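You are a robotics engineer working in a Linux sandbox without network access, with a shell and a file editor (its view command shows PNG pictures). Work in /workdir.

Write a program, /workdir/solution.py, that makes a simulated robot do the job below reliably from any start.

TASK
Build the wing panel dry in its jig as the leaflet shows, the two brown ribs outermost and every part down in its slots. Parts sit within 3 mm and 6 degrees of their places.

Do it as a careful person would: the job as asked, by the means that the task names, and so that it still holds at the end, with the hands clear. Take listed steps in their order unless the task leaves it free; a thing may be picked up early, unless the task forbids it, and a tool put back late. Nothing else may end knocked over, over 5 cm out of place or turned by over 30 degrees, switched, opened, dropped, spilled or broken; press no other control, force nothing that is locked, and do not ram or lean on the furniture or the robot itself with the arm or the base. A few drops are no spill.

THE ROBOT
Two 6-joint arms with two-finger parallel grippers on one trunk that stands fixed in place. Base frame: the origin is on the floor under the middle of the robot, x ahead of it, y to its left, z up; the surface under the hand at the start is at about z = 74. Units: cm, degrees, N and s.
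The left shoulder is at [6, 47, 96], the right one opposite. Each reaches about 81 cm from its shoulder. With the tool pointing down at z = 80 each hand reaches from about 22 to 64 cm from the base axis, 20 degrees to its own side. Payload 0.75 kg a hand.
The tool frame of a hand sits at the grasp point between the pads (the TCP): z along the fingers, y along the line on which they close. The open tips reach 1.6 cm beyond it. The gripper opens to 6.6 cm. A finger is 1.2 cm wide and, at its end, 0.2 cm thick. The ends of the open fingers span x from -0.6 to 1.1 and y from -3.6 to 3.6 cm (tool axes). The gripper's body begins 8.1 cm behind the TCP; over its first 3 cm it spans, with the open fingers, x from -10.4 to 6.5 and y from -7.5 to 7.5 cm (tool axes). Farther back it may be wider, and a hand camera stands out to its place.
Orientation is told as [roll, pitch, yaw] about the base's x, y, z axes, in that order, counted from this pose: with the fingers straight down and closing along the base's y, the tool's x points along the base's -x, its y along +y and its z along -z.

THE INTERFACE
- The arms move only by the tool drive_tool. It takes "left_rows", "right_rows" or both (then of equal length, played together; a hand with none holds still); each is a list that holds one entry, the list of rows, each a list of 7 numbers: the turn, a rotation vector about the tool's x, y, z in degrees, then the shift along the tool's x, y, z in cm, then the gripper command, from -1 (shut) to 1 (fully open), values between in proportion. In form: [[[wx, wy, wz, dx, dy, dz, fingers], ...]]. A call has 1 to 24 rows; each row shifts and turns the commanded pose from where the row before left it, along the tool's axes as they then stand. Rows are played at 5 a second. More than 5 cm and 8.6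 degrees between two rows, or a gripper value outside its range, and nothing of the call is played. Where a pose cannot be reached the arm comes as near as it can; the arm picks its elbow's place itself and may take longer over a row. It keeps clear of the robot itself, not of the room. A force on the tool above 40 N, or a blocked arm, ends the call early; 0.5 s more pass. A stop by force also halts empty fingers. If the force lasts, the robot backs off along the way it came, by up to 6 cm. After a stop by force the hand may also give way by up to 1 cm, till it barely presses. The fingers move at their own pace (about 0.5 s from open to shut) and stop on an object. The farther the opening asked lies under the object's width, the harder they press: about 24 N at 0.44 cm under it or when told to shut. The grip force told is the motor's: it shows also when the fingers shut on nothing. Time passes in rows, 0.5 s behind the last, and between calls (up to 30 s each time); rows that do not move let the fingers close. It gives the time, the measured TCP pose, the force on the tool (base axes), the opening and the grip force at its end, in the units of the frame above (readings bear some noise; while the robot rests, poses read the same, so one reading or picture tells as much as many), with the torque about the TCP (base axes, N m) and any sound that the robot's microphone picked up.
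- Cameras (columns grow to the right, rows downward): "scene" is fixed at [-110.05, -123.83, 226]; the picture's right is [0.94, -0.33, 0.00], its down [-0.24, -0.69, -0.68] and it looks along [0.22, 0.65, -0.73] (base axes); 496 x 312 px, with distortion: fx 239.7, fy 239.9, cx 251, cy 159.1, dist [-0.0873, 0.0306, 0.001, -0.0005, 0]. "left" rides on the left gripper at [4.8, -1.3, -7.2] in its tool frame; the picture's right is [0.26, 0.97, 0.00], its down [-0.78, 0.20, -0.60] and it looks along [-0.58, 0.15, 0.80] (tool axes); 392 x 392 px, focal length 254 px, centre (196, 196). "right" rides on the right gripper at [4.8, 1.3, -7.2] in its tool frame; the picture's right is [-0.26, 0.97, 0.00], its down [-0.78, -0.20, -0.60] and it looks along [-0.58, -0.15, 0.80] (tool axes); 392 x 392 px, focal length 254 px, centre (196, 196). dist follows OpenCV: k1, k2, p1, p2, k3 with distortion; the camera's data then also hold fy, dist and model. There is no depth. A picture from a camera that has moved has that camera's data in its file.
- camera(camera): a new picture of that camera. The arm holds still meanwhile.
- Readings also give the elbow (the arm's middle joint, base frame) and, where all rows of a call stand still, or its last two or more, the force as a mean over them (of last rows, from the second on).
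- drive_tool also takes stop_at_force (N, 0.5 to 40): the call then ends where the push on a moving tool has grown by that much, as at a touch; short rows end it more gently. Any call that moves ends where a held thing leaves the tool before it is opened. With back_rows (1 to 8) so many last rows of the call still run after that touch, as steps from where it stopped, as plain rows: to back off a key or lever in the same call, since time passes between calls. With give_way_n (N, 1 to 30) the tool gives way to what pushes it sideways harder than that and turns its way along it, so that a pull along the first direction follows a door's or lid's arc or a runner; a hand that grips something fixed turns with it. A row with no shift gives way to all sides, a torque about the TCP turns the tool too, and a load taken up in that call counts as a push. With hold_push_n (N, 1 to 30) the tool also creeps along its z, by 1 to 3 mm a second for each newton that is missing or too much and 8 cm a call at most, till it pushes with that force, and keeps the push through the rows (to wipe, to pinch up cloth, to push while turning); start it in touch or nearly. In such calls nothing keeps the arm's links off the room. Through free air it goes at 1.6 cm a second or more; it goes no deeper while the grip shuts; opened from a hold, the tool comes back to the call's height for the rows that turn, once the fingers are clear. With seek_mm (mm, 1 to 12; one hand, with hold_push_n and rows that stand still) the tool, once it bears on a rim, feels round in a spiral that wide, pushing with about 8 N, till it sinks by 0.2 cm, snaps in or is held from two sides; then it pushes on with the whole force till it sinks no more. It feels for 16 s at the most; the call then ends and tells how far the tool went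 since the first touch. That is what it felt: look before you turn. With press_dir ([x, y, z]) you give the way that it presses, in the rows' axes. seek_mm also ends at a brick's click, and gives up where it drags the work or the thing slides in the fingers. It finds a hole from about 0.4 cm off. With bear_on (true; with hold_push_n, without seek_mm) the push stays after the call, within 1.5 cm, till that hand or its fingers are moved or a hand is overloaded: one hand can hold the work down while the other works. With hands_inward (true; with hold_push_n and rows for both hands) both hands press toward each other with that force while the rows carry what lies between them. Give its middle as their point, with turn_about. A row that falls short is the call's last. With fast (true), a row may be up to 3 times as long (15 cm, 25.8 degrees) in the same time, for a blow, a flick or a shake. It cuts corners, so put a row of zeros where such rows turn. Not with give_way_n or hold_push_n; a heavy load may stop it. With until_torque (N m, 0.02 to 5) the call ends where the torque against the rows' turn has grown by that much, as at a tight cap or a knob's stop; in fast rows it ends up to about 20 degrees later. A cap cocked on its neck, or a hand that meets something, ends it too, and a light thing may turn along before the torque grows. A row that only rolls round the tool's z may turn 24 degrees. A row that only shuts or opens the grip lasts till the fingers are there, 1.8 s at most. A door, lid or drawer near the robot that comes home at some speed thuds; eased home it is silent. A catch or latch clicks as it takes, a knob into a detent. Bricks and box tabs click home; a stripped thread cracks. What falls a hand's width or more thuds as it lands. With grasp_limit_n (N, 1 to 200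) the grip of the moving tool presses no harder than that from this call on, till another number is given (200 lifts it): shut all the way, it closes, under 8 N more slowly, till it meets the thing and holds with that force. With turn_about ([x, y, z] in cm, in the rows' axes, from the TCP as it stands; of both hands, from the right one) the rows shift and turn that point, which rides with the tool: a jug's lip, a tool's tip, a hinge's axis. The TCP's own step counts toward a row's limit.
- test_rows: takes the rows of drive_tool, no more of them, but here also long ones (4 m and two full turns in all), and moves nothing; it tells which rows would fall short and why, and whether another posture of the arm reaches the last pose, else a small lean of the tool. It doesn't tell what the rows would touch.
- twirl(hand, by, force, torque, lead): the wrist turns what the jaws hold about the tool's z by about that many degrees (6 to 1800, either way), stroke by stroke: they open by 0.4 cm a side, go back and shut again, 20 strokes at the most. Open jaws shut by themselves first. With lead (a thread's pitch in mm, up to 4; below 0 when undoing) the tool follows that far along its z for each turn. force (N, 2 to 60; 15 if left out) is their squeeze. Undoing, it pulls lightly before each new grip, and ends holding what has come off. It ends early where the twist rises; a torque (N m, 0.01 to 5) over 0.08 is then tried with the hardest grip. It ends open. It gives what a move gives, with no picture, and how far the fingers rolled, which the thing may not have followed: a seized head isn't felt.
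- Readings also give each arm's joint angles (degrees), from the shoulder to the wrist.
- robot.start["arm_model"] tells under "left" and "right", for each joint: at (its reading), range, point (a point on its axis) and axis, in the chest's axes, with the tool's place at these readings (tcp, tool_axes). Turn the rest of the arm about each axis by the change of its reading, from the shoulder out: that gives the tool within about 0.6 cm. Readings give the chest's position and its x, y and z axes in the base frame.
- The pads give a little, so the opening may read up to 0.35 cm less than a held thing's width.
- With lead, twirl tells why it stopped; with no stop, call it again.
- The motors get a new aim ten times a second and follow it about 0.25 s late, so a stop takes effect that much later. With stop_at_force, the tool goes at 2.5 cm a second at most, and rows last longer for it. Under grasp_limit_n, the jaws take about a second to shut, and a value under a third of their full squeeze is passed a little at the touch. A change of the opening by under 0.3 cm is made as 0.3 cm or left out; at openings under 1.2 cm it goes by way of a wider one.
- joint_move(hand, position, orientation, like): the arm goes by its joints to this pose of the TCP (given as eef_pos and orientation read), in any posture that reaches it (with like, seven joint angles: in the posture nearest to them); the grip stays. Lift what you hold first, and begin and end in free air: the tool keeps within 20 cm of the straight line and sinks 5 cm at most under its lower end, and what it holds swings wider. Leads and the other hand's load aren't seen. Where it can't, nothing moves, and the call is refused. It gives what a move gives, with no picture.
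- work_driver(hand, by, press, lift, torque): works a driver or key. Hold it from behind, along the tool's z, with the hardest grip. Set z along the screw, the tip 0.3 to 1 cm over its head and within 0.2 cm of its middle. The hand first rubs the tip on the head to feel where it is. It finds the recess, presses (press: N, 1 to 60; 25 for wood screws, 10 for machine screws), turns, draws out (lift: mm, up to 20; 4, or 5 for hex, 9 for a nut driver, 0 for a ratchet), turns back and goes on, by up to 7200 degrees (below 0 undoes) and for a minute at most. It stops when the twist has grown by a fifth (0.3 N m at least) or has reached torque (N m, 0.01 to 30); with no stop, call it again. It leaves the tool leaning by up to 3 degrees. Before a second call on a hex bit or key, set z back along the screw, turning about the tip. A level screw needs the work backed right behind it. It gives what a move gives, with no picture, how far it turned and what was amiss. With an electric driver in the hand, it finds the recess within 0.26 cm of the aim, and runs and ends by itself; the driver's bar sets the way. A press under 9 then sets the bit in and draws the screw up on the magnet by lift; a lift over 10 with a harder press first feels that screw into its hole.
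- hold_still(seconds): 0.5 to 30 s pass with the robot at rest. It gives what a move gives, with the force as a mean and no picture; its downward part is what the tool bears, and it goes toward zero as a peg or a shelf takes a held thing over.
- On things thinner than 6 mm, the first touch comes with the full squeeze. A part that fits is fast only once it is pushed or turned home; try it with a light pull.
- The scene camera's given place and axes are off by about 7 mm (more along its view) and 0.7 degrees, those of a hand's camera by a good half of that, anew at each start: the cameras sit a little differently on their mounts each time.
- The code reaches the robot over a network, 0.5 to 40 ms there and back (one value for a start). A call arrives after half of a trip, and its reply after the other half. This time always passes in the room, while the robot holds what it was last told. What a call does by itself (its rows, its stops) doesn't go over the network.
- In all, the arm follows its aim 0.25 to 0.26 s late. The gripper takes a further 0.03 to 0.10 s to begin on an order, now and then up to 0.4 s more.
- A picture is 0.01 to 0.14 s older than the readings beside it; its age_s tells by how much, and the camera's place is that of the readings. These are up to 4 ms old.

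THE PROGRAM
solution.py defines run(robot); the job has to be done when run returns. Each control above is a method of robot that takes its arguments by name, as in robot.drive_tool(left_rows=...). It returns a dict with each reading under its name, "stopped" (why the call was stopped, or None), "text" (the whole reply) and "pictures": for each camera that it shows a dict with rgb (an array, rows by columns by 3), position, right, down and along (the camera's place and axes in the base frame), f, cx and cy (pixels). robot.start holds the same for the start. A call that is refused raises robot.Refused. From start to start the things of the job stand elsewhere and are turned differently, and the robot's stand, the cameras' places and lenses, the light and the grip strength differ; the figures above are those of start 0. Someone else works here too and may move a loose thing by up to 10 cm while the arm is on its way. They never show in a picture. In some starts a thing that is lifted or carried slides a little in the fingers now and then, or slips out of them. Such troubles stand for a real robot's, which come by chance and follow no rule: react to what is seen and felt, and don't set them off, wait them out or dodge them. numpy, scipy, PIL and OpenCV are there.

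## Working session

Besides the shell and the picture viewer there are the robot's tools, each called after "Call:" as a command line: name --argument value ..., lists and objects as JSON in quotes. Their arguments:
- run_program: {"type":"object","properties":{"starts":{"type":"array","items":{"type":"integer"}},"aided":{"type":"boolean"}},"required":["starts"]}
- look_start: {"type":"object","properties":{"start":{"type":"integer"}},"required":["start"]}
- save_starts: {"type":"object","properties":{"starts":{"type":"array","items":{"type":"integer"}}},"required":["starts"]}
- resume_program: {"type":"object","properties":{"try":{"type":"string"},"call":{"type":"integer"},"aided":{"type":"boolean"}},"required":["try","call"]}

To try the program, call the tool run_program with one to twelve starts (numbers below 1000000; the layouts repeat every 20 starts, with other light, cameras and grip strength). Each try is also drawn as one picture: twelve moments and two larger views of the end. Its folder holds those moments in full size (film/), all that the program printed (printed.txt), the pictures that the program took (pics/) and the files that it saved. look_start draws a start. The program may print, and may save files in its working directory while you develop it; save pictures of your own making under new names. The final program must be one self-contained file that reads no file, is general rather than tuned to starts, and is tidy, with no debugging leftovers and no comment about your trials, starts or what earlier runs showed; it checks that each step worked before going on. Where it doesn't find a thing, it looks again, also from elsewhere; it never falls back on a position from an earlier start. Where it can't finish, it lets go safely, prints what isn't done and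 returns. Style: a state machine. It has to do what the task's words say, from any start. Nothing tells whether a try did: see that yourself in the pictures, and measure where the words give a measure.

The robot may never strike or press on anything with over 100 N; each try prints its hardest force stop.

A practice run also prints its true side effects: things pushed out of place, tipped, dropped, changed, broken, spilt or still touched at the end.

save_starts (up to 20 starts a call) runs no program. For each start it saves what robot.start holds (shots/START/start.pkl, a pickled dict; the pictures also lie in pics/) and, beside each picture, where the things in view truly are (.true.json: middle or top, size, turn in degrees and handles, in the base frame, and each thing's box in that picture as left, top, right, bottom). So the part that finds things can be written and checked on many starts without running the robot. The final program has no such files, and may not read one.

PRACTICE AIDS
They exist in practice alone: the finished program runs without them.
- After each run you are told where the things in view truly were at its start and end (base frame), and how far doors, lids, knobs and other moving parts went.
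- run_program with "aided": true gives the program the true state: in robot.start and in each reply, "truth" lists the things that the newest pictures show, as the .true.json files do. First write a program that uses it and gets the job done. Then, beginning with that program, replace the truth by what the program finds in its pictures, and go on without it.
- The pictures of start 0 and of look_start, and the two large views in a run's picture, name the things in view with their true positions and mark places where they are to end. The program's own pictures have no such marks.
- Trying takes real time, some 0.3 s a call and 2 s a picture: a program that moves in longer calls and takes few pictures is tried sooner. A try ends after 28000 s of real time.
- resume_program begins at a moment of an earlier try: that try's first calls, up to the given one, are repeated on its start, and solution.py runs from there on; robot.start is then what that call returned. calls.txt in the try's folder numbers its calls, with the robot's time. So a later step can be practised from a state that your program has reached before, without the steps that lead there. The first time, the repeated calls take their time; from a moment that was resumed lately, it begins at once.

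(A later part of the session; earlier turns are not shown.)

```bash
cd /workdir && cat src/50_room.py src/60_bench.py
```

```text
# ---------------------------------------------------------------- free room

class Relief:
    """The height of everything on the table, for keeping clear of it."""

    CELL, CORNER, CELLS = 0.2, np.array([0.0, -100.0]), (500, 950)
    ROBOT_FRONT, ROBOT_TOP = 19.0, 96.0

    def __init__(self, items, leaflet, clutter):
        self.exact = np.full(self.CELLS, TABLE_Z, np.float32)
        tops = []
        for shape, pose in items:
            vertices = apply(pose, shape.vertices)
            tops += [vertices[shape.faces[k]] for k in np.flatnonzero(shape.normals @ pose[2, :3] > 0.1)]
        for corners in sorted(tops, key=lambda corners: corners[:, 2].max()):
            cells = (corners[:, 1::-1] - self.CORNER[::-1]) / self.CELL
            cv2.fillPoly(self.exact, [np.round(cells * 16).astype(np.int32)],
                         float(corners[:, 2].max()), 8, 4)
        x, y = self.centres()
        local = inverse(leaflet)
        behind, across = (local[k, 0] * x + local[k, 1] * y + local[k, 3] for k in (0, 1))
        slope = SHAPES["leaflet"].high[2] / SHAPES["leaflet"].high[0]
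        board = np.minimum(behind * slope, SHAPES["leaflet"].high[2]) * (np.abs(across) < 30)
        self.exact = np.maximum(self.exact, TABLE_Z + board).astype(np.float32)
        self.exact[(x < self.ROBOT_FRONT) & (np.abs(y) < 58)] = self.ROBOT_TOP
        self.near, self.wide = self.grown(0.2), self.grown(0.8)
        self.roomy = np.maximum(self.grown(1.6), TABLE_Z + clutter)

    @classmethod
    def centres(cls):
        return (cls.CORNER[0] + cls.CELL * np.arange(cls.CELLS[0])[:, None],
                cls.CORNER[1] + cls.CELL * np.arange(cls.CELLS[1]))

    def grown(self, radius):
        size = 2 * round(radius / self.CELL) + 1
        return cv2.dilate(self.exact, cv2.getStructuringElement(cv2.MORPH_ELLIPSE, (size, size)))

    def under(self, heights, points):
        cells = np.round((points[..., :2] - self.CORNER) / self.CELL).astype(int)
        return heights[np.clip(cells[..., 0], 0, self.CELLS[0] - 1),
                       np.clip(cells[..., 1], 0, self.CELLS[1] - 1)]

    def gap(self, heights, frames, points):
        points = apply(frames, points)
        return (points[..., 2] - self.under(heights, points)).min(-1)

    def grasp_gaps(self, tools, openings):
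        """The room under a hand at work: as it is, and were its fingers a little off."""
        fingers = both_fingers(FINGER_POINTS, openings)
        body = self.gap(self.wide, tools, BODY_POINTS) - 0.5
        return np.minimum(body, [self.gap(heights, tools, fingers) for heights in (self.exact, self.near)])

    def travel_gap(self, tools, points):
        return self.gap(self.roomy, tools, points)


def hand_points(opening):
    return np.r_[both_fingers(FINGER_POINTS[::4], opening), BODY_POINTS]


def arm_points(arm, joints):
    """Points on the hand and along the forearm."""
    tool = arm.calibration.tool(arm.hand, joints)
    elbow = apply(shoulder(arm.hand) @ turn("z", -SIDE[arm.hand] * joints[0])
                  @ turn("y", joints[1] + ELBOW_OFFSET), [0, 0, UPPER_ARM])
    return np.r_[apply(tool, hand_points(arm.opening)),
                 np.linspace(apply(tool, [0, 0, -WRIST_TO_TCP]), elbow, 10)]


def distance_to(obstacle, tools, points):
    """The least distance from points that ride with each tool frame to the obstacle's points."""
    return cKDTree(obstacle).query(apply(tools, points), distance_upper_bound=20)[0].min(-1)


def detours(arm, start, goal, share):
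    """Tool frames along ever wider ways between two sets of joint angles. The wrist rises and
    draws in on the way; with a dwell it does so before it sets out."""
    usual = [(0, 0, 0), (3, 0, 0), (3, 4, 0), (7, 2, 0), (7, 9, 0), (5, 0, 0.1), (13, 5, 0), (13, 14, 0)]
    for lift, pull, dwell in [*usual, *RANDOM.uniform((2, -7, 0), (24, 22, 0.3), (60, 3))]:
        progress = np.clip((share - dwell) / (1 - 2 * dwell), 0, 1)
        direct = arm.calibration.tool(arm.hand, start + progress[:, None] * (goal - start))
        wrists = apply(direct, [0, 0, -WRIST_TO_TCP])
        inward = (shoulder(arm.hand)[:3, 3] - wrists) * [1, 1, 0]
        wrists += np.sin(np.pi * share)[:, None] ** 0.6 * (pull * inward / norm(inward)[:, None]
                                                           + [0, 0, lift])
        swing = heading(direct[-1]) - heading(direct[0])
        rest = twist_between(direct[0], turn("z", -swing) @ direct[-1]) * [0, 0, 0, 1, 1, 1]
        level = [turn("z", progress * angle) @ direct[0] @ from_twist(progress[:, None] * rest)
                 for angle in (swing - 360 * np.sign(swing), swing)]
        for tools in (*level, direct):
            tools[:, :3, 3] = wrists
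            yield tools @ shift(z=WRIST_TO_TCP)


def route(arm, start, goal, relief, points, obstacle):
    """A dense joint path that keeps the points, which ride with the tool, clear of everything."""
    share, ends = np.linspace(0, 1, 61), arm.calibration.tool(arm.hand, np.array([start, goal]))
    room = min(0, joint_room(start), joint_room(goal)) - 2
    gaps = relief.travel_gap(ends, points) - 0.1
    needed = np.minimum(np.minimum(gaps[0] + 8 * share, gaps[1] + 8 * (1 - share)), 1.5)
    apart = min(5, distance_to(obstacle, ends, points).min() - 0.5)
    for tools in detours(arm, start, goal, share):
        path = arm.solve(tools)
        if (joint_room(path).min() > room and np.abs(np.diff(path, axis=0)).max() < 15
                and (relief.travel_gap(tools, points) > needed).all()
                and distance_to(obstacle, tools, points).min() > apart):
            return path
    return None


def viewpoints(arm, points, distances, relief, obstacle, count=4000):
    """Random joint angles that aim the hand's camera at the points, and how well each shows
    each point: not at all, or the better the nearer and steeper."""
    uniform = RANDOM.uniform
    mount = arm.calibration.mount(arm.hand)
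    tools = (turn("z", uniform(-180, 180, count)) @ turn("y", 55 * uniform(0, 1, count) ** 0.6)
             @ turn("z", uniform(-180, 180, count)) @ DOWN)
    ray = np.c_[uniform(-0.2, 0.2, count), uniform(-0.5, 0.1, count), np.ones(count)]
    aim = apply(mount, ray * (uniform(*distances, count) / norm(ray))[:, None])
    share = uniform(0, 1, (count, 1)) ** 0.5
    targets = share * RANDOM.choice(points, count) + (1 - share) * points.mean(0)
    tools[:, :3, 3] = targets - np.einsum("nij,nj->ni", tools[:, :3, :3], aim)
    joints = arm.solve(tools)
    usable = (joint_room(joints) > 4) & (np.abs(joints[:, 3]) < 80)
    usable[usable] = relief.travel_gap(tools[usable], hand_points(FULL_OPENING)) > 1.5
    usable[usable] = distance_to(obstacle, tools[usable], hand_points(FULL_OPENING)) > 7
    cameras = tools[usable] @ mount
    seen = apply(inverse(cameras), points)
    pixels = np.round(project(seen)).astype(int)
    x, y = np.moveaxis(np.clip(pixels, 0, SIZE - 1), -1, 0)
    shown = (np.abs(pixels - MIDDLE) < MIDDLE - 10).all(-1) & ~finger_mask(mount, FULL_OPENING, 8)[y, x]
    rays = (cameras[:, None, :3, 3] - points) / norm(seen)[..., None]
    sight = points[:, None] + rays[:, :, None] * np.arange(2.5, 20, 3)[:, None]
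    shown &= cKDTree(obstacle).query(sight, distance_upper_bound=2)[0].min(-1) > 1.9
    steepness = (cameras[:, 2, 3:] - points[:, 2]) / norm(seen)
    return joints[usable], (shown * np.minimum(1, steepness / 0.75) ** 2
                            * np.minimum(1, np.mean(distances) / norm(seen)) ** 2)




# ---------------------------------------------------------------- the bench

KIT = {"spar holder": 1, "rib holder": 1, "strip holder": 1, "trailing edge": 1, "leading edge": 1,
       "main spar": 1, "rear spar": 1, "carbon tube": 1, "stringer": 1, "foam rib": 5,
       "end rib": 2, "servo mount": 2}
SLOTS = {"spar holder": [(("main spar", "rear spar"), shift(2, 0, 0.58)),
                         (("rear spar", "main spar"), shift(-2, 0, 0.58))],
         "rib holder": [(("foam rib", "end rib"), shift(0, 3.5 * k, 0.58)) for k in range(-3, 4)],
         "strip holder": [(("carbon tube",), shift(8.2, 0, 1.4)), (("stringer",), shift(4.2, 0, 1.4)),
                          (("leading edge",), shift(-0.55, 0, 1.4)),
                          (("trailing edge",), shift(-6.8, 0, 1.4))]}
FREE_ENDED = ("carbon tube", "stringer")
REVERSIBLE = ("main spar", "rear spar", *FREE_ENDED)
STRIPS = (*REVERSIBLE, "leading edge", "trailing edge")
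HALF_TURN = turn("z", 180)
UPRIGHT = [np.eye(4)]
SURE, LIKELY = 0.3, 0.24


class Thing:
    def __init__(self, kind, pose):
        self.kind, self.shape, self.pose = kind, SHAPES[kind], pose
        self.length = norm(self.shape.high - self.shape.low)
        self.seat, self.examined, self.presses, self.doubts = None, False, 0, 0

    @property
    def middle(self):
        return apply(self.pose, self.shape.centre)


def filled(holder):
    """A holder as one shape with the parts that it is made for."""
    shape = Shape().include(SHAPES[holder], np.eye(4))
    for kinds, slot in SLOTS[holder]:
        if kinds[0] != "trailing edge":
            shape.include(SHAPES[kinds[0]], slot)
    return shape.finish()


def showing(backdrops, shape, pose, count=3):
    """The backdrops that show the most of a shape."""
    points = apply(pose, shape.outline(2.0))

    def worth(backdrop):
        seen = apply(inverse(backdrop.camera), points)
        x, y = np.round(project(seen)).astype(int).T
        inside = (x >= 0) & (x < SIZE) & (y >= 0) & (y < SIZE)
        return (~backdrop.hidden[y[inside], x[inside]] / norm(seen[inside])).sum()

    return [b for b in sorted(backdrops, key=worth, reverse=True)[:count] if worth(b) > 0]


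def strength(result):
    return (result.score - 0.2) * result.count ** 0.5


def is_match(result, score=LIKELY):
    return result.score > score and result.count > 30


def best_fit(shape, guesses, doubt, backdrops, radius):
    results = [fit(shape, guess, doubt, showing(backdrops, shape, guess), radius) for guess in guesses]
    return max(results, key=strength, default=Fit(None, 0, 0, None))


def tumbled(kind, tilted):
    """The ways in which a part may lie after a fall: rolled about its length, and maybe tilted."""
    shape = SHAPES[kind]
    size = shape.high - shape.low
    along, across = "xy" if size[0] > size[1] else "yx"
    last_roll = {"carbon tube": 0, "stringer": 90, "main spar": 180, "rear spar": 180}.get(kind, 330)
    turns = [turn(across, np.degrees(rise / size.max())) @ turn(along, roll) @ shift(*-shape.centre)
             for rise in ((0, -2.8, 2.8) if tilted else (0,)) for roll in range(0, last_roll + 1, 30)]
    return [shift(z=-apply(turned, shape.vertices)[:, 2].min()) @ turned for turned in turns]


def about_middle(shape, frames):
    return shift(*shape.centre) @ frames @ shift(*-shape.centre)


def most_upright(kind, pose):
    """Of the poses in which a part looks the same, the one that is nearest to upright."""
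    rolls = {"carbon tube": np.arange(360), "stringer": [0, 180]}.get(kind, [0])
    poses = pose @ about_middle(SHAPES[kind], turn("y", rolls))
    return poses[poses[:, 2, 2].argmax()]


class Bench:
    """What is known of the things on the table."""

    LEAFLET = shift(11.0)

    def __init__(self, calibration):
        self.calibration, self.things, self.fallen = calibration, [], set()
        self.bare, self.clutter = np.zeros(Relief.CELLS, np.float32), 3.5

    def area(self):
        """The part of the table, around the jig, where the kit may be."""
        x, y = self.calibration.jig()[:2, 3]
        return np.array([(x - 26, y - 54), (x + 18, y + 51)])

    def origin(self):
        """The jig's frame, on which the table and the leaflet depend; a rough one till it is found."""
        return self.calibration.jig() if self.calibration.sightings else shift(50, -8, TABLE_Z)

    def items(self, *left_out):
        items = [(SHAPES["jig"], self.calibration.jig())] if self.calibration.sightings else []
        return items + [(thing.shape, thing.pose) for thing in self.things if thing not in left_out]

    def relief(self, *left_out):
        return Relief(self.items(*left_out), self.origin() @ self.LEAFLET, self.clutter)

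    def drawing(self, picture, items):
        furniture = [(SHAPES["table"], self.origin()), (SHAPES["leaflet"], self.origin() @ self.LEAFLET)]
        return Drawing(picture, furniture + items + picture.intruders)

    def backdrops(self, pictures, *left_out):
        return [self.drawing(picture, self.items(*left_out)) for picture in pictures]

    def on_jig(self, points):
        local = apply(inverse(self.calibration.jig()), points)
        return (np.abs(local[..., :2]) < SHAPES["jig"].high[:2]).all(-1)

    def missing(self, kind):
        return KIT[kind] - sum(thing.kind == kind for thing in self.things)

    def free_slots(self, part):
        """The poses, either way round, that a part would have in its empty places in the holders."""
        poses = [holder.pose @ slot for holder in self.things
                 for kinds, slot in SLOTS.get(holder.kind, ()) if part.kind == kinds[0]]
        poses = [pose for pose in poses if all(norm(thing.middle - apply(pose, part.shape.centre)) > 2.5
                                               for thing in self.things
                                               if thing is not part and thing.kind not in SLOTS)]
        return np.reshape([(pose, pose @ HALF_TURN) for pose in poses], (-1, 4, 4))

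    def find_jig(self, picture):
        """Searches one picture for the jig, with a camera that is still off by some degrees."""
        shape, backdrops, doubt = SHAPES["jig"], self.backdrops([picture]), spread(1.5, 1.5, 1, 3, 3, 3)
        guesses = search(shape, UPRIGHT, backdrops, [0], ((38, -40), (68, 30)), 16, 36)
        best = best_fit(shape, [g for g in guesses if abs(heading(g)) < 45][:6], doubt, backdrops, 30)
        if best.count:
            best = best_fit(shape, best.pose @ shift(y=np.arange(-10, 11, 5)), doubt, backdrops, 20)
        if best.score < SURE or best.count < 200:
            return False
        self.calibration.guess_jig(best.pose)
        self.calibration.learn(picture.hand, picture.joints, inverse(picture.camera) @ best.pose,
                               best.covariance)
        return True

    def learn_from(self, picture):
        """Improves the calibration by the jig in a picture; tells whether that showed it."""
        calibration = self.calibration
        backdrops = [self.drawing(picture, self.items()[1:])]
        doubt = calibration.doubt(picture.hand, picture.joints)
        radius = 40 if calibration.count(picture.hand) < 3 else 16
        best = Fit(None, 0, 0, None)
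        for widening in (1, 2, 4)[:3 if radius == 40 else 1]:
            best = max(best, fit(SHAPES["jig"], calibration.jig(), doubt * widening + spread(*[0.2] * 6),
                                 backdrops, radius), key=strength)
            if best.score > 0.5:
                break
        if best.score < SURE or best.count < 150:
            return False
        best = fit(SHAPES["jig"], best.pose, spread(2, 2, 2, 5, 5, 5), backdrops)
        calibration.learn(picture.hand, picture.joints, inverse(picture.camera) @ best.pose,
                          best.covariance)
        return True

    def register(self, picture):
        """Corrects the camera's place for this one picture, if that shows enough of the jig."""
        doubt = 4 * self.calibration.doubt(picture.hand, picture.joints)
        result = fit(SHAPES["jig"], self.origin(), doubt, [self.drawing(picture, self.items()[1:])])
        if result.score > SURE and result.count > 150:
            picture.correction = inverse(picture.camera) @ self.origin() @ inverse(result.pose) @ picture.camera
        return picture

    def review(self, pictures, area):
        """Checks the loose things against new pictures, and searches the area for missing ones."""
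        for thing in [thing for thing in self.things if thing.seat is None]:
            result = best_fit(thing.shape, [thing.pose], spread(0.2, 0.2, 0.1, 0.5, 0.5, 0.5),
                              self.backdrops(pictures, thing), 0)
            if result.count > 60 and result.score < LIKELY:
                self.things.remove(thing)
        for kind in KIT:
            find = self.find_holder if kind in SLOTS else self.find_part
            while self.missing(kind) and find(kind, pictures, area):
                pass
        self.map_bare_table(pictures)

    def add(self, kind, result):
        """Takes a match as a new thing, if it is a sure one and no other thing is in its place."""
        thing = Thing(kind, result.pose)
        if not is_match(result, SURE) or any(norm(other.middle - thing.middle) < 1.0 for other in self.things
                                             if (other.kind in SLOTS) == (kind in SLOTS)):
            return None
        thing.examined = kind not in STRIPS and kind not in self.fallen
        self.things.append(thing)
        return thing

    def find_holder(self, kind, pictures, area):
        backdrops, doubt = self.backdrops(pictures), spread(0.4, 0.6, 0.05, 0.1, 0.1, 2)
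        for shape in (filled(kind), SHAPES[kind]):
            guesses = search(shape, UPRIGHT, backdrops, [0], area, 6)
            result = best_fit(shape, guesses, doubt, backdrops, 12)
            if result.score < 0.7 * SURE:
                continue
            pitch = 5 if kind == "spar holder" else 3.5
            result = best_fit(shape, result.pose @ shift(y=[-pitch, 0, pitch]), doubt, backdrops, 8)
            holder = Thing(kind, result.pose)
            self.things.append(holder)
            parts = self.find_in_slots(holder, pictures)
            self.things.remove(holder)
            result = best_fit(holder.shape, [holder.pose], doubt / 9, self.backdrops(pictures), 0)
            if self.add(kind, result._replace(score=result.score + 0.05 * len(parts))):
                return True
        return False

    def find_in_slots(self, holder, pictures):
        """Finds out which part, if any, stands in each place where a holder is meant to have one."""
        slots = [(kinds, Thing(kinds[0], holder.pose @ slot)) for kinds, slot in SLOTS[holder.kind]]
        slots = [(kinds, stand_in) for kinds, stand_in in slots
                 if all(norm(thing.middle - stand_in.middle) > 1 for thing in self.things
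                        if thing is not holder)]
        self.things += [stand_in for _, stand_in in slots]
        doubt, parts = spread(0.1, 0.1, 0.05, 0.3, 0.3, 0.3), []
        for kinds, stand_in in slots:
            self.things.remove(stand_in)
            backdrops = showing(self.backdrops(pictures), stand_in.shape, stand_in.pose)
            guesses = [stand_in.pose, stand_in.pose @ HALF_TURN]
            results = {kind: best_fit(SHAPES[kind], guesses, doubt, backdrops, 0) for kind in kinds}
            kind = max(kinds, key=lambda kind: strength(results[kind]))
            if results[kind].count and sum(part.kind == kind for part in parts) < KIT[kind]:
                parts += filter(None, [self.add(kind, results[kind])])
        return parts

    def match_standing(self, kind, backdrops, area, hints):
        shape = SHAPES[kind]
        doubt = spread(0.4, 0.8, 0.4, 2, 8, 60 / norm(shape.high - shape.low))
        guesses = search(shape, UPRIGHT, backdrops, [0, 0.6, 1.4], area, 6, 6.0)
        result = best_fit(shape, [*hints, *guesses], doubt, backdrops, 12)
        if not result.count:
            return result
        unrolled = result.pose @ turn("y", np.degrees(np.arcsin(result.pose[2, 0])))
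        results = [best_fit(shape, [guess], doubt, backdrops, 12)
                   for guess in (unrolled, unrolled @ HALF_TURN)]
        return max([result, *results],
                   key=lambda result: strength(result) * result.pose[2, 2] ** 4 if result.count else 0)

    def match_fallen(self, kind, backdrops, area):
        """In a small area the part may also lie on top of other things."""
        shape, small = SHAPES[kind], np.ptp(area, axis=0).max() < 45
        size = shape.high - shape.low
        doubt = carried(spread(0.5, 0.5, 0.5, *np.where(size == size.max(), 12, 80 / size.max())),
                        adjoint(shift(*shape.centre)))
        heights = np.arange(0, 5.0 if small else 1.5, 0.7)
        results = [best_fit(shape, [guess], doubt, backdrops, 14)
                   for guess in search(shape, tumbled(kind, small), backdrops, heights, area, 24, 6.0)]
        flips = about_middle(shape, from_twist(180 * np.eye(6)[[3, 4, 5]]))
        guesses = [guess for result in sorted(results, key=strength)[-3:] if result.count
                   for guess in (result.pose, *result.pose @ flips)]
        return best_fit(shape, guesses, doubt / 2, backdrops, 10)

    def match(self, kind, backdrops, area, hints=()):
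        """The best match of a part within an area, whichever way round it is."""
        result = self.match_standing(kind, backdrops, area, hints)
        if kind in self.fallen:
            fallen = self.match_fallen(kind, backdrops, area)
            if strength(fallen) > 1.1 * strength(result):
                result = fallen
        if not is_match(result):
            return result
        if kind in STRIPS:
            result = find_ends(SHAPES[kind], result, backdrops)
        return result._replace(pose=most_upright(kind, result.pose))

    def find_part(self, kind, pictures, area):
        result = self.match(kind, self.backdrops(pictures), area)
        return result.count and self.add(kind, result)

    def map_bare_table(self, pictures):
        """Marks where the pictures show nothing but the table top."""
        x, y = Relief.centres()
        points = np.stack(np.broadcast_arrays(x, y, TABLE_Z), -1)
        votes = np.zeros(Relief.CELLS, np.float32)
        for backdrop in self.backdrops(pictures):
            pixels, free = in_sight(backdrop, points)
            vote = np.float32(0.5 - true_tones(backdrop)[1]) * ~backdrop.hidden * (backdrop.face == 1)
            votes += free * sample(vote, pixels)
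        self.bare = np.where(votes == 0, self.bare, votes)
```

```bash
cd /workdir && cat src/70_plan.py
```

```text
# ---------------------------------------------------------------- planning

def seats(x, ys, z=0.0):
    return [shift(x, y, RAIL_Z + z) for y in ys]


# The leaflet's steps: which part goes where in the jig, and its way in, as
# points (toward the tail, above the seat) at which the hand is brought to rest.
Step = namedtuple("Step", "kind seats way_in")
STEPS = [Step("main spar", seats(MAIN_X, [0]), [(0, 1.8), (0, 0.9)]),
         Step("rear spar", seats(REAR_X, [0]), [(0, 1.8), (0, 0.9)]),
         Step("end rib", seats(-0.97, STATIONS[[0, -1]]), [(0, 3.15), (0, 1.7), (0, 0.7)]),
         Step("foam rib", seats(-0.97, STATIONS[1:-1]), [(0, 3.15), (0, 1.7), (0, 0.7)]),
         Step("servo mount", seats(-0.25, [-7.5, 7.5]), [(0.15, 3.3), (0.12, 2.45), (-0.15, 2.2), (-0.12, 1.3)]),
         Step("carbon tube", seats(-6.09, [0], 1.66), [(0, 1.35)]),
         Step("stringer", seats(1.47, [0], 1.57), [(0, 1.1)]),
         Step("leading edge", seats(-8.6, [0]), [(-0.15, 2.6), (-0.08, 1.45), (0, 0.7)]),
         Step("trailing edge", seats(7.63, [0]), [(0.12, 1.55), (0.03, 0.95)])]
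BAYS = STATIONS[:-1] + 2.5
FINGERTIP = shift(0.36, 0, TIP)
PICK_PLAY, PUT_PLAY, HOVER, STANDOFF = 1.1, 0.2, 4.0, 8.0

# A grasp's frame is that of the tool in the part's axes.
Grasps = namedtuple("Grasps", "frames widths costs")
Grip = namedtuple("Grip", "arm frame width")


def pinches(across, width, spots, cost=0.0):
    """Grasps that close along the y of the frame across, with the fingertips at (x, z) spots."""
    along, height, lean, flip = np.array([(*spot, lean, flip) for spot in spots
                                          for lean in (0, -12, 12, -24, 24, -33, 33, -42, 42)
                                          for flip in (0, 180)]).T
    frames = (across @ shift(along, 0, height + 0.4 * np.abs(np.sin(np.radians(lean))))
              @ turn("y", lean) @ turn("z", flip) @ DOWN @ inverse(FINGERTIP))
    return Grasps(frames, np.full(len(lean), width), cost + (lean / 40) ** 2 + (along / 9) ** 2)


def strip_pinches(width, height, base=np.eye(4), cost=0.0):
    return pinches(base @ turn("z", 90), width,
                   [(y + aside, height) for y in BAYS for aside in (0, -1.2, 1.2)], cost)


def rolled_pinches(kind, *rolls):
    """Grasps across a strip that lies rolled about its length."""
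    for roll in rolls:
        corners = apply(turn("y", roll), SHAPES[kind].vertices)
        low, high = corners.min(0), corners.max(0)
        yield strip_pinches(high[0] - low[0], 0.05,
                            turn("y", -roll) @ shift((low[0] + high[0]) / 2, 0, low[2]), 1.0)


def grasps_of(kind, families):
    """Joins families of grasps; those cost more that bring the part right before the lens."""
    frames, widths, costs = map(np.concatenate, zip(*families))
    lenses = apply(frames, (CAMERA_MOUNT["left"] + CAMERA_MOUNT["right"])[:3, 3] / 2)
    distances = cKDTree(SHAPES[kind].outline(0.5)).query(lenses)[0]
    return Grasps(frames, widths, costs + np.maximum(5 - distances, 0))


RIB_PINCHES = [pinches(np.eye(4), 0.6, [(1.35, 1.0), (-1.9, 1.0)]),
               pinches(np.eye(4), 0.6, [(1.35, 1.6), (-1.9, 1.7)], 0.5),
               *(pinches(shift(z=1.47) @ turn("x", side), 2.94, [(-3.95, -0.25), (-1.3, -0.25)], 1.0)
                 for side in (90, -90))]
GRASPS = {kind: grasps_of(kind, families) for kind, families in {
    "main spar": [strip_pinches(0.5, 1.3), *rolled_pinches("main spar", 90, -90, 180)],
    "rear spar": [strip_pinches(0.5, 0.55), *rolled_pinches("rear spar", 90, -90, 180)],
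    "end rib": RIB_PINCHES,
    "foam rib": RIB_PINCHES,
    "servo mount": [pinches(np.eye(4), 1.2, [(-1.0, 1.1)]),
                    pinches(np.eye(4), 1.2, [(-1.0, 1.6), (-0.5, 1.6)], 0.5),
                    pinches(shift(-1.0) @ turn("z", 90), 2.34, [(0, 1.3)], 0.5),
                    *(pinches(shift(z=0.125) @ turn("x", side), 0.25, [(2.3, 0.8)], 1.0)
                      for side in (90, -90))],
    "carbon tube": [strip_pinches(1.0, 0.15)],
    "stringer": [strip_pinches(0.6, 0.05), *rolled_pinches("stringer", 90, -90)],
    "leading edge": [strip_pinches(1.8, 0.45), *rolled_pinches("leading edge", 90, -142)],
    "trailing edge": [strip_pinches(3.8, 0.0), *rolled_pinches("trailing edge", 165),
                      *(strip_pinches(3.8, -0.1, shift(1.9) @ turn("y", -roll) @ shift(-1.85), roll / 8)
                        for roll in (8, 15))],
}.items()}
# Points on each part at which the fingertips may press it down. Where the
# fourth number is not zero they stand beside it and push that way along x first.
RIB_CRESTS = [(-3.8, 0, 2.97, 0), (-1.2, 0, 2.94, 0), (1.0, 0, 2.66, 0), (3.9, 0, 2.03, 0)]
PRESS_POINTS = {"end rib": RIB_CRESTS, "foam rib": RIB_CRESTS, "servo mount": [(-1.0, 0, 2.9, 0)],
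                **{kind: [(x, y, z, way) for y in BAYS for x, z, way in points] for kind, points in {
                    "main spar": [(0, 2.9, 0)], "rear spar": [(0, 1.8, 0)], "carbon tube": [(0, 1.0, 0)],
                    "stringer": [(0, 0.8, 0)], "leading edge": [(0.5, 2.09, 0)],
                    "trailing edge": [(-1.2, 1.1, 0), (1.2, 0.45, 0), (1.9, 0.1, -1), (-1.9, 0.9, 1)]}.items()}}


def effort(arm, tools, openings, relief):
    """How hard it is to work with the hand at these frames; infinite where it cannot."""
    cost = np.full(tools.shape[:-2], np.inf)
    joints = arm.solve(tools)
    usable = joint_room(joints) > 0
    joints, tools = joints[usable], tools[usable]
    openings = np.broadcast_to(openings, cost.shape)[usable]
    above = arm.solve(shift(z=HOVER) @ tools)
    room = np.minimum(joint_room(joints), joint_room(above))
    gap, margin = np.concatenate([relief.grasp_gaps(tools[k:k + 2000], openings[k:k + 2000])
                                  for k in range(0, len(tools) + 1, 2000)], 1)
    cost[usable] = np.where((room > 0) & (gap > -0.1) & (np.abs(above - joints).max(1) < 35),
                            2 * np.exp(-np.abs(room) / 6) + (joints[:, 3] / 90) ** 2
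                            + np.clip(0.3 - margin, 0, 1) * 2, np.inf)
    return cost


def pressing(thing, place, arms, relief):
    """How best to set the shut fingertips on a part that lies a little off its place:
    the arm, its tool frame, and the way that the fingertips then have to go."""
    points, sideways = np.split(np.array(PRESS_POINTS[thing.kind]), [3], 1)
    spots, homes, pushes = apply(thing.pose, points), apply(place, points), sideways * place[:3, 0]
    need = (spots - homes)[:, 2] + 4 * (((homes - spots) * pushes).sum(1) - 0.15 * norm(pushes))
    spots -= 0.8 * pushes
    k, yaw, tilt = (values.ravel() for values in np.meshgrid(
        np.arange(len(spots)), np.arange(0, 360, 15), np.arange(-40, 41, 8)))
    tools = shift(*spots[k].T) @ turn("z", yaw) @ turn("x", tilt) @ DOWN @ inverse(FINGERTIP)
    lengthwise = tools[:, :3, 0] @ thing.pose[:3, np.argmax(thing.shape.high - thing.shape.low)]
    costs = (np.array([effort(arm, tools, 0.0, relief) for arm in arms]) + (tilt / 30) ** 2
             + np.where(sideways[k, 0], 1 - lengthwise ** 2, lengthwise ** 2)
             + (norm(spots - thing.middle)[k] / 9) ** 2 - 8 * need[k])
    hand, best = np.unravel_index(costs.argmin(), costs.shape)
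    if not np.isfinite(costs[hand, best]):
        return None
    return arms[hand], tools[best], (homes - spots)[k[best]]


def resting_places(thing, relief, bare):
    """Poses between the two arms in which a part would stand on a flat, free surface."""
    x, y, yaw = np.meshgrid(np.arange(26, 50, 1.0), np.arange(-30, 31, 2.0), np.arange(0, 360, 15))
    poses = shift(x.ravel(), y.ravel()) @ turn("z", yaw.ravel())
    low, high = thing.shape.low[:2] - 0.5, thing.shape.high[:2] + 0.5
    x, y = np.meshgrid(*(np.linspace(a, b, int(b - a) + 2) for a, b in zip(low, high)))
    footprint = apply(poses, np.c_[x.ravel(), y.ravel(), np.zeros(x.size)])
    heights = relief.under(relief.wide, footprint).max(1)
    under = relief.under(relief.exact, footprint)
    firm = np.where(heights > TABLE_Z + 0.01, (under > heights[:, None] - 0.01).all(1),
                    (relief.under(bare, footprint) > 0).all(1))
    poses[:, 2, 3] = heights
    poses = poses[firm & (heights < TABLE_Z + PLATE_Z + 0.01)]
    return poses[RANDOM.permutation(len(poses))[:500]]


def seatings(kind):
    """The poses, in the axes of its seat, in which a part may be let go, and what each costs.
    A trailing edge may have its thin side raised, which lets the hand reach farther."""
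    if kind != "trailing edge":
        return [(np.eye(4), 0.0)] + [(HALF_TURN, 0.0)] * (kind in REVERSIBLE)
    corner = SHAPES[kind].low[0]
    return [(shift(corner + roll / 47, 0, height) @ turn("y", -roll) @ shift(-corner), roll / 3 + 4 * height)
            for roll in (0, 7, 14, 21, 28) for height in (0, 0.45)]


def hand_gaps(grip, grasps):
    """For each grasp, how much room is to spare between the hand that comes to take a part
    and the hand that holds it and then draws back."""
    backing = shift(z=[0, -3])
    fingers = apply(grip.frame @ backing, both_fingers(FINGER_POINTS, grip.width + 0.5)).reshape(-1, 3)
    body = apply(grip.frame @ backing, BODY_POINTS).reshape(-1, 3)
    tools = grasps.frames @ backing[:, None]
    coming = both_fingers(FINGER_POINTS[::2], grasps.widths + PICK_PLAY)
    return np.min([distance_to(fingers, tools, coming) - 0.5, distance_to(body, tools, coming) - 2,
                   distance_to(np.r_[fingers, body], tools, BODY_POINTS) - 2], (0, 1))


def meeting_pose(thing, grips, relief, count=20000):
    """A pose of a part in the air between the arms at which both can have these grips on it."""
    poses = shift(*RANDOM.uniform((28, -14, 82), (48, 14, 98), (count, 3)).T)
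    poses[:, :3, :3] = Rotation.from_quat(RANDOM.standard_normal((count, 4))).as_matrix()
    poses = poses @ shift(*-thing.shape.centre)
    cost, apart = 0.15 * (apply(poses, thing.shape.centre)[:, 2] - TABLE_Z), 0
    for arm, frame, _ in grips:
        joints = arm.solve(poses @ frame @ shift(z=[[0], [-STANDOFF]]))
        room = joint_room(joints).min(0)
        cost += np.where(room > 6, 3 * np.exp(-np.abs(room) / 12) + (joints[0, :, 3] / 70) ** 2, np.inf)
        apart += SIDE[arm.hand] * apply(poses @ frame, [0, 0, -WRIST_TO_TCP])[:, 1]
    cost[apart < 16] = np.inf
    points = np.concatenate([thing.shape.outline(1.5),
                             *(apply(grip.frame, hand_points(FULL_OPENING)) for grip in grips)])
    for k in np.argsort(cost)[:300]:
        if np.isfinite(cost[k]) and relief.travel_gap(poses[k], points) > 2:
            return poses[k]
    return None


class Plan:
    """The cheapest way of a part to one of the free seats, if need be by way of a resting place
    or of the other hand."""

    REGRASP, HANDOVER, EASY, DEAD_END = 5.0, 14.0, 7.0, 1000.0

    def __init__(self, thing, free_seats, arms, bench, variety):
        self.thing, self.arms, self.bench, self.relief = thing, arms, bench, bench.relief(thing)
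        self.grasps = GRASPS[thing.kind]
        self.costs = self.grasps.costs + RANDOM.uniform(0, variety, len(self.grasps.costs))
        self.seats, self.targets, self.ahead = [], np.zeros((0, 4, 4)), np.zeros(0)
        for seat in free_seats:
            for pose, cost in seatings(thing.kind):
                self.offer([bench.calibration.jig() @ seat @ pose], [cost], seat)
        self.holding = (self.efforts(self.targets, PUT_PLAY) + self.ahead[:, None]).min(1)
        sunk = max(0, TABLE_Z - apply(thing.pose, thing.shape.vertices)[:, 2].min())
        picking = self.efforts(shift(z=[sunk]) @ thing.pose, PICK_PLAY)[:, 0]
        self.offer(shift(z=[sunk + 0.6]) @ thing.pose, [2 * self.DEAD_END], None)
        if (picking + self.holding).min() > self.EASY:
            self.offer_resting_places()
        total = picking + np.minimum(self.holding, [[self.handing_over(arm)] for arm in arms])
        hand, k = np.unravel_index(total.argmin(), total.shape)
        self.cost, self.grip = total[hand, k], Grip(arms[hand], self.grasps.frames[k], self.grasps.widths[k])

    def efforts(self, poses, play):
        """The cost of each arm, pose and grasp, for poses that are about equally upright."""
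        cost = np.full((len(self.arms), len(poses), len(self.costs)), np.inf)
        downward = (self.grasps.frames[:, :3, 2] @ poses[:, 2, :3].T < -0.45).any(1)
        cost[..., downward] = [effort(arm, poses[:, None] @ self.grasps.frames[downward],
                                      self.grasps.widths[downward] + play, self.relief) for arm in self.arms]
        return cost + self.costs / 2

    def offer(self, targets, ahead, seat):
        self.targets, self.ahead = np.r_[self.targets, targets], np.r_[self.ahead, ahead]
        self.seats += [seat] * len(targets)

    def offer_resting_places(self):
        places = np.concatenate([resting_places(self.thing, self.relief, self.bench.bare),
                                 self.bench.free_slots(self.thing)])
        resting = self.efforts(places, PICK_PLAY)
        for _ in range(2):
            ahead = (resting + self.holding[:, None]).min((0, 2), initial=np.inf) + self.REGRASP
            self.holding = np.minimum(self.holding, (resting + ahead[:, None]).min(1, initial=np.inf))
        self.offer(places, np.minimum(ahead, self.DEAD_END), None)

    def handing_over(self, giver):
        return self.HANDOVER + self.holding[1 - self.arms.index(giver)].min()

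    def destination(self, grip, seating):
        """Where best to put the part, held like this: its pose, and its seat if it is one.
        There is no pose if it had better go into the other hand."""
        for afresh in (False, True):
            if afresh:
                self.offer_resting_places()
            total = effort(grip.arm, self.targets @ grip.frame, grip.width + PUT_PLAY, self.relief) + self.ahead
            total[[seat is not None and not seating for seat in self.seats]] = np.inf
            k = total.argmin()
            if total[k] < self.DEAD_END:
                break
        if seating and total[k] > self.handing_over(grip.arm):
            return None, None
        if not np.isfinite(total[k]):
            raise Interrupted("there is no place to put the part")
        return self.targets[k], self.seats[k]

    def meeting(self, grip):
        """A pose in the air at which the other hand can take the part over, and its grip."""
        hand = 1 - self.arms.index(grip.arm)
        useful = np.isfinite(self.holding[hand])
        grasps = Grasps(*(column[useful] for column in self.grasps))
        gaps = hand_gaps(grip, grasps)
        costs = (self.holding[hand] + self.costs / 2)[useful] + 4 * np.maximum(1 - gaps, 0)
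        for k in np.argsort(np.where(gaps > 0, costs, np.inf))[:min(12, (gaps > 0).sum())]:
            taking = Grip(self.arms[hand], grasps.frames[k], grasps.widths[k])
            pose = meeting_pose(self.thing, (grip, taking), self.relief)
            if pose is not None:
                return pose, taking
        raise Interrupted("the hands cannot meet on the part")
```

```bash
cd /workdir && sed -n 1,290p src/90_builder.py
```

```text
# ---------------------------------------------------------------- the state machine

TIP_POINT = FINGERTIP[None, :3, 3]


def grid(xs, ys, z, step):
    x, y = np.meshgrid(np.arange(xs[0], xs[1] + 0.1, step), np.arange(ys[0], ys[1] + 0.1, step))
    return np.c_[x.ravel(), y.ravel(), np.full(x.size, z)]


def seat_pose(thing, seat):
    """The pose in a seat that is nearest to the part's own."""
    turned = thing.kind in REVERSIBLE and thing.pose[:3, 1] @ seat[:3, 1] < 0
    return seat @ HALF_TURN if turned else seat


def seat_error(thing, seat):
    """How far a part's corners lie from where they belong. As no part can sink below its seat,
    that counts for nothing; a shift that nothing stops counts more."""
    corners = thing.shape.vertices
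    if thing.kind == "carbon tube":
        corners = corners * [0, 1, 0] + thing.shape.centre
    errors = (apply(thing.pose, corners) - apply(seat_pose(thing, seat), corners)) @ seat[:3, :3]
    errors[:, 2] -= min(errors[:, 2].mean(), 0)
    return np.abs(errors * [1, 1.8 if thing.kind in FREE_ENDED else 1, 1]).max()


def way_out(tool):
    """The direction, along the faces of the fingers, that is nearest to straight up."""
    direction = np.cross(tool[:3, 1], np.cross([0, 0, 1], tool[:3, 1]))
    return direction / norm(direction)


def is_gripped(grip):
    return max(grip.width - 0.35, 0.06) < grip.arm.width < grip.width + 0.3


class Builder:
    """Each state is a method that returns the next state."""

    PATIENCE, TOLERANCE, NEARLY = 12, 0.3, 1.1

    def __init__(self, robot):
        self.calibration = Calibration()
        self.bench = Bench(self.calibration)
        self.arms = {hand: Arm(robot, hand, self.calibration) for hand in HANDS}
        self.step = self.plan = self.thing = self.target = self.seat = None
        self.grip = self.next_grip = self.pressure = self.interrupted = self.reason = None
        self.held, self.areas, self.troubles, self.insertions = False, [], 0, 0

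    def run(self):
        state = self.start
        while state:
            try:
                state = state()
            except Interrupted as interruption:
                if state != self.recover:
                    self.interrupted = state
                state = self.trouble(str(interruption), self.recover)

    # Moving

    def other(self, arm):
        return self.arms["left" if arm.hand == "right" else "right"]

    def holds(self, arm):
        return self.held and arm is self.grip.arm

    def load_points(self, arm, step=1.5):
        """Points on the part in the hand, in the tool's axes."""
        if not self.holds(arm):
            return np.zeros((0, 3))
        return apply(inverse(self.grip.frame), self.thing.shape.outline(step))

    def moving_points(self, arm):
        return np.r_[hand_points(arm.opening), self.load_points(arm)]

    def obstacle(self, arm):
        other = self.other(arm)
        return np.r_[arm_points(other, other.joints), apply(other.tool, self.load_points(other))]

    def relief(self):
        return self.bench.relief(self.thing if self.held else None)

    def resting_joints(self, arm):
        return arm.solve(shift(34, 56 * SIDE[arm.hand], 102) @ DOWN)

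    def travel(self, arm, joints):
        path = route(arm, arm.joints, joints, self.relief(), self.moving_points(arm), self.obstacle(arm))
        if path is None:
            raise Interrupted("there is no free way")
        arm.follow(path)

    def park(self, arm):
        if np.abs(arm.joints - self.resting_joints(arm)).max() > 10:
            self.travel(arm, self.resting_joints(arm))

    def above(self, arm, tool):
        """The frame over a place of work from which the hand is free to travel."""
        gap = self.relief().travel_gap(tool, self.moving_points(arm))
        return shift(z=np.clip(0.7 - gap, 2.5, 6)) @ tool

    def go_above(self, arm, tool):
        self.park(self.other(arm))
        self.travel(arm, arm.solve(self.above(arm, tool)))

    def close_on(self, grip, backward, room):
        """Comes at the part against the backward direction and shuts the fingers on it. They
        touch down where the room under them is small. Gives the grip as it came about."""
        arm, tool = grip.arm, self.thing.pose @ grip.frame
        tips = apply(FINGERTIP, [[0, -2, 0], [0, 2, 0]])
        corners = apply(self.thing.pose, self.thing.shape.vertices) - apply(tool, TIP_POINT)
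        ready = shift(*backward * min((corners @ backward).max() + 0.5, 3.5)) @ tool
        arm.grip(grip.width + PICK_PLAY)
        arm.line(ready)
        arm.settle(ready, tips, 0.15)
        if room < 0.35:
            arm.line(shift(z=-room - 0.25) @ tool, pace=0.6, touching=True)
        else:
            arm.line(tool, pace=0.6)
            arm.settle(tool, tips, 0.1, 3)
        arm.grip(0)
        if not is_gripped(grip):
            raise Interrupted(f"the fingers missed the {self.thing.kind}")
        return grip._replace(frame=grip.frame @ from_twist(twist_between(tool, arm.tool) * [1, 0, 1, 0, 1, 0]))

    def lower(self, goal, allowance):
        """Lowers the part to a frame, and feels about for the way if it stays too high."""
        arm, thing = self.grip.arm, self.thing
        about = (shift(*apply(goal @ inverse(self.grip.frame), thing.shape.centre))
                 @ turn("z", heading(self.calibration.jig())))
        sway = [1, thing.kind not in FREE_ENDED, 0, 0, 0, np.degrees(1 / max(thing.length / 2, 6))]
        ways = np.zeros((6, 6))
        ways[:, [0, 1, 5]] = (1, 1, 0), (-1, -1, 0), (1, -1, 0), (-1, 1, 0), (0, 0, 1), (0, 0, -1)
        arm.line(goal, pace=0.6, touching=True)
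        if arm.miss(goal, TIP_POINT)[0, 2] < allowance:
            return True
        for aside in from_twist(np.concatenate([ways * sway * reach for reach in (0.15, 0.25, 0.35)])):
            arm.line(about @ aside @ inverse(about) @ goal, pace=0.3, touching=True)
            if arm.miss(goal, TIP_POINT)[0, 2] < allowance:
                arm.line(goal, pace=0.3, touching=True)
                return True
        return False

    # Seeing

    def picture(self, arm):
        picture, other = arm.picture(), self.other(arm)
        picture.intruders = hand_items(other.tool, other.width)
        return picture

    def look(self, arm, points, distances, worth):
        """Takes a picture from where it is worth most, and tells how well it shows each point."""
        relief, obstacle = self.relief(), self.obstacle(arm)
        arm.opening = FULL_OPENING
        joints, shown = viewpoints(arm, points, distances, relief, obstacle)
        if len(joints):
            values = worth(joints, shown) * (1 - np.abs(joints - arm.joints).max(1) / 1500)
            for k in np.argsort(-values)[:8]:
                path = route(arm, arm.joints, joints[k], relief, hand_points(FULL_OPENING), obstacle)
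                if path is not None:
                    arm.follow(path)
                    return self.picture(arm), shown[k]
        raise Interrupted("there is no place to look from")

    def look_at_part(self, arm, distances):
        """A picture of the whole of the part at work, with both its ends."""
        points = apply(self.thing.pose, self.thing.shape.outline(2.5))
        ends = norm(points - self.thing.middle) > 0.4 * self.thing.length
        return self.look(arm, points, distances, lambda _, shown: shown.mean(1) + shown[:, ends].min(1))[0]

    def witness(self):
        """A picture of the part at work from the other hand, if that can get to see it."""
        try:
            return [self.bench.register(self.look_at_part(self.other(self.grip.arm), (16, 42)))]
        except Interrupted:
            return []

    def locate(self, thing, pictures, near, far, sliding=False):
        """Fits a part near its expected pose; with more freedom only if that fits clearly better.
        Both ways are given as guesses, their covariance and the pixels to search."""
        backdrops = self.bench.backdrops(pictures, thing)
        near, far = (best_fit(thing.shape, guesses, doubt, backdrops, radius)
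                     for guesses, doubt, radius in (near, far))
        result = far if far.score > 1.1 * near.score + 0.01 else near
        return find_ends(thing.shape, result, backdrops) if sliding and is_match(result) else result

    def sight(self, grip):
        """Measures the part from the hand that is about to grip it; tells whether it is there."""
        guesses, to_part = [self.thing.pose], adjoint(grip.frame @ FINGERTIP)
        result = self.locate(self.thing, [self.picture(grip.arm)],
                             (guesses, carried(spread(0.25, 0.25, 0.15, 1, 1, 1), to_part), 18),
                             (guesses, carried(spread(0.6, 0.6, 0.2, 3, 2, 3), to_part), 36))
        if is_match(result):
            self.thing.pose = result.pose
        return is_match(result)

    def measure_grip(self, witnessed):
        """Measures how the part lies in the fingers; tells whether that worked."""
        arm, frame, width = self.grip
        if not is_gripped(self.grip):
            raise Interrupted(f"the {self.thing.kind} has left the fingers")
        self.thing.pose = arm.tool @ inverse(frame)
        pictures = [self.picture(arm)] + (self.witness() if witnessed else [])
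        guesses, to_part = [self.thing.pose], adjoint(frame @ FINGERTIP)
        roll = 4 if width > 2.5 or self.target is None else 0.8
        result = self.locate(self.thing, pictures,
                             (guesses, carried(spread(0.2, 0.04, 0.2, roll, 2, 0.4), to_part), 25),
                             (guesses, carried(spread(0.9, 0.05, 0.6, 2 * roll, 9, 0.4), to_part), 50),
                             self.thing.kind in STRIPS and len(pictures) > 1)
        if is_match(result):
            self.thing.pose, self.grip = result.pose, self.grip._replace(frame=inverse(result.pose) @ arm.tool)
        return is_match(result)

    def see_put_down(self, pictures):
        """Finds the part at work near its destination; tells whether it is there."""
        thing, place = self.thing, self.destination()
        result = self.locate(thing, pictures, ([place], spread(0.15, 0.15, 0.15, 1, 1, 0.7), 10),
                             ([place, thing.pose], spread(0.4, 0.5, 0.7, 5, 6, 2), 25), thing.kind in FREE_ENDED)
        if is_match(result):
            self.thing.pose = result.pose
        return is_match(result)

    # Keeping track

    def free_seats(self, step):
        return [seat for seat in step.seats if all(thing.seat is not seat for thing in self.bench.things)]

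    def destination(self):
        return self.target if self.seat is None else seat_pose(self.thing, self.calibration.jig() @ self.seat)

    def is_in_place(self):
        return self.seat is None or seat_error(self.thing, self.destination()) < self.TOLERANCE

    def is_covered(self):
        """Whether the part at work lies under others that are seated."""
        order = [step.kind for step in STEPS]
        return self.thing.kind in order[:4] and any(
            thing.seat is not None and order.index(thing.kind) > max(1, order.index(self.thing.kind))
            for thing in self.bench.things if thing.kind != "foam rib" or self.thing.kind != "end rib")

    def accept(self):
        """Books the part at work as being where it was to go."""
        if self.seat is not None:
            self.thing.seat, self.troubles = self.seat, 0
            self.bench.fallen.discard(self.thing.kind)
        elif self.insertions >= 4:
            return self.trouble(f"the {self.thing.kind} did not go into its slots", self.choose)
        return self.choose

    def trouble(self, reason, state):
        """Goes on with the state, unless too much has gone wrong since a part was last seated."""
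        self.troubles, self.reason = self.troubles + 1, reason
        if self.troubles > self.PATIENCE + 6:
            return self.report
        return self.give_up if self.troubles > self.PATIENCE and state != self.recover else state

    def lose(self, fallen):
        """Forgets where the part at work is, and has it searched for around there."""
        if self.thing in self.bench.things:
            self.bench.things.remove(self.thing)
        if fallen:
            self.bench.fallen.add(self.thing.kind)
        self.areas = [np.clip(self.thing.middle[:2] + [[-reach], [reach]], *self.bench.area())
                      for reach in (13, 21)]
        return self.trouble(f"the {self.thing.kind} is not where it was", self.survey)

    # States

    def start(self):
        for arm in self.arms.values():
            arm.jump(self.resting_joints(arm))
        return self.find_jig

    def find_jig(self):
        self.calibration.forget()
        points = grid((42, 64), (-38, 22), TABLE_Z, 5)
        unseen = np.ones(len(points))
        for _ in range(5):
            picture, shown = self.look(self.arms["right"], points, (35, 50), lambda _, s: s @ unseen)
            if self.bench.find_jig(picture):
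                return self.calibrate
            unseen *= 1 - 0.7 * shown
        return self.trouble("the jig was not found", self.find_jig)

    def calibrate(self):
        spots = grid((-10, 10), (-18, 18), RAIL_Z, 4)
        ends = np.abs(spots[:, 1]) > 11
```

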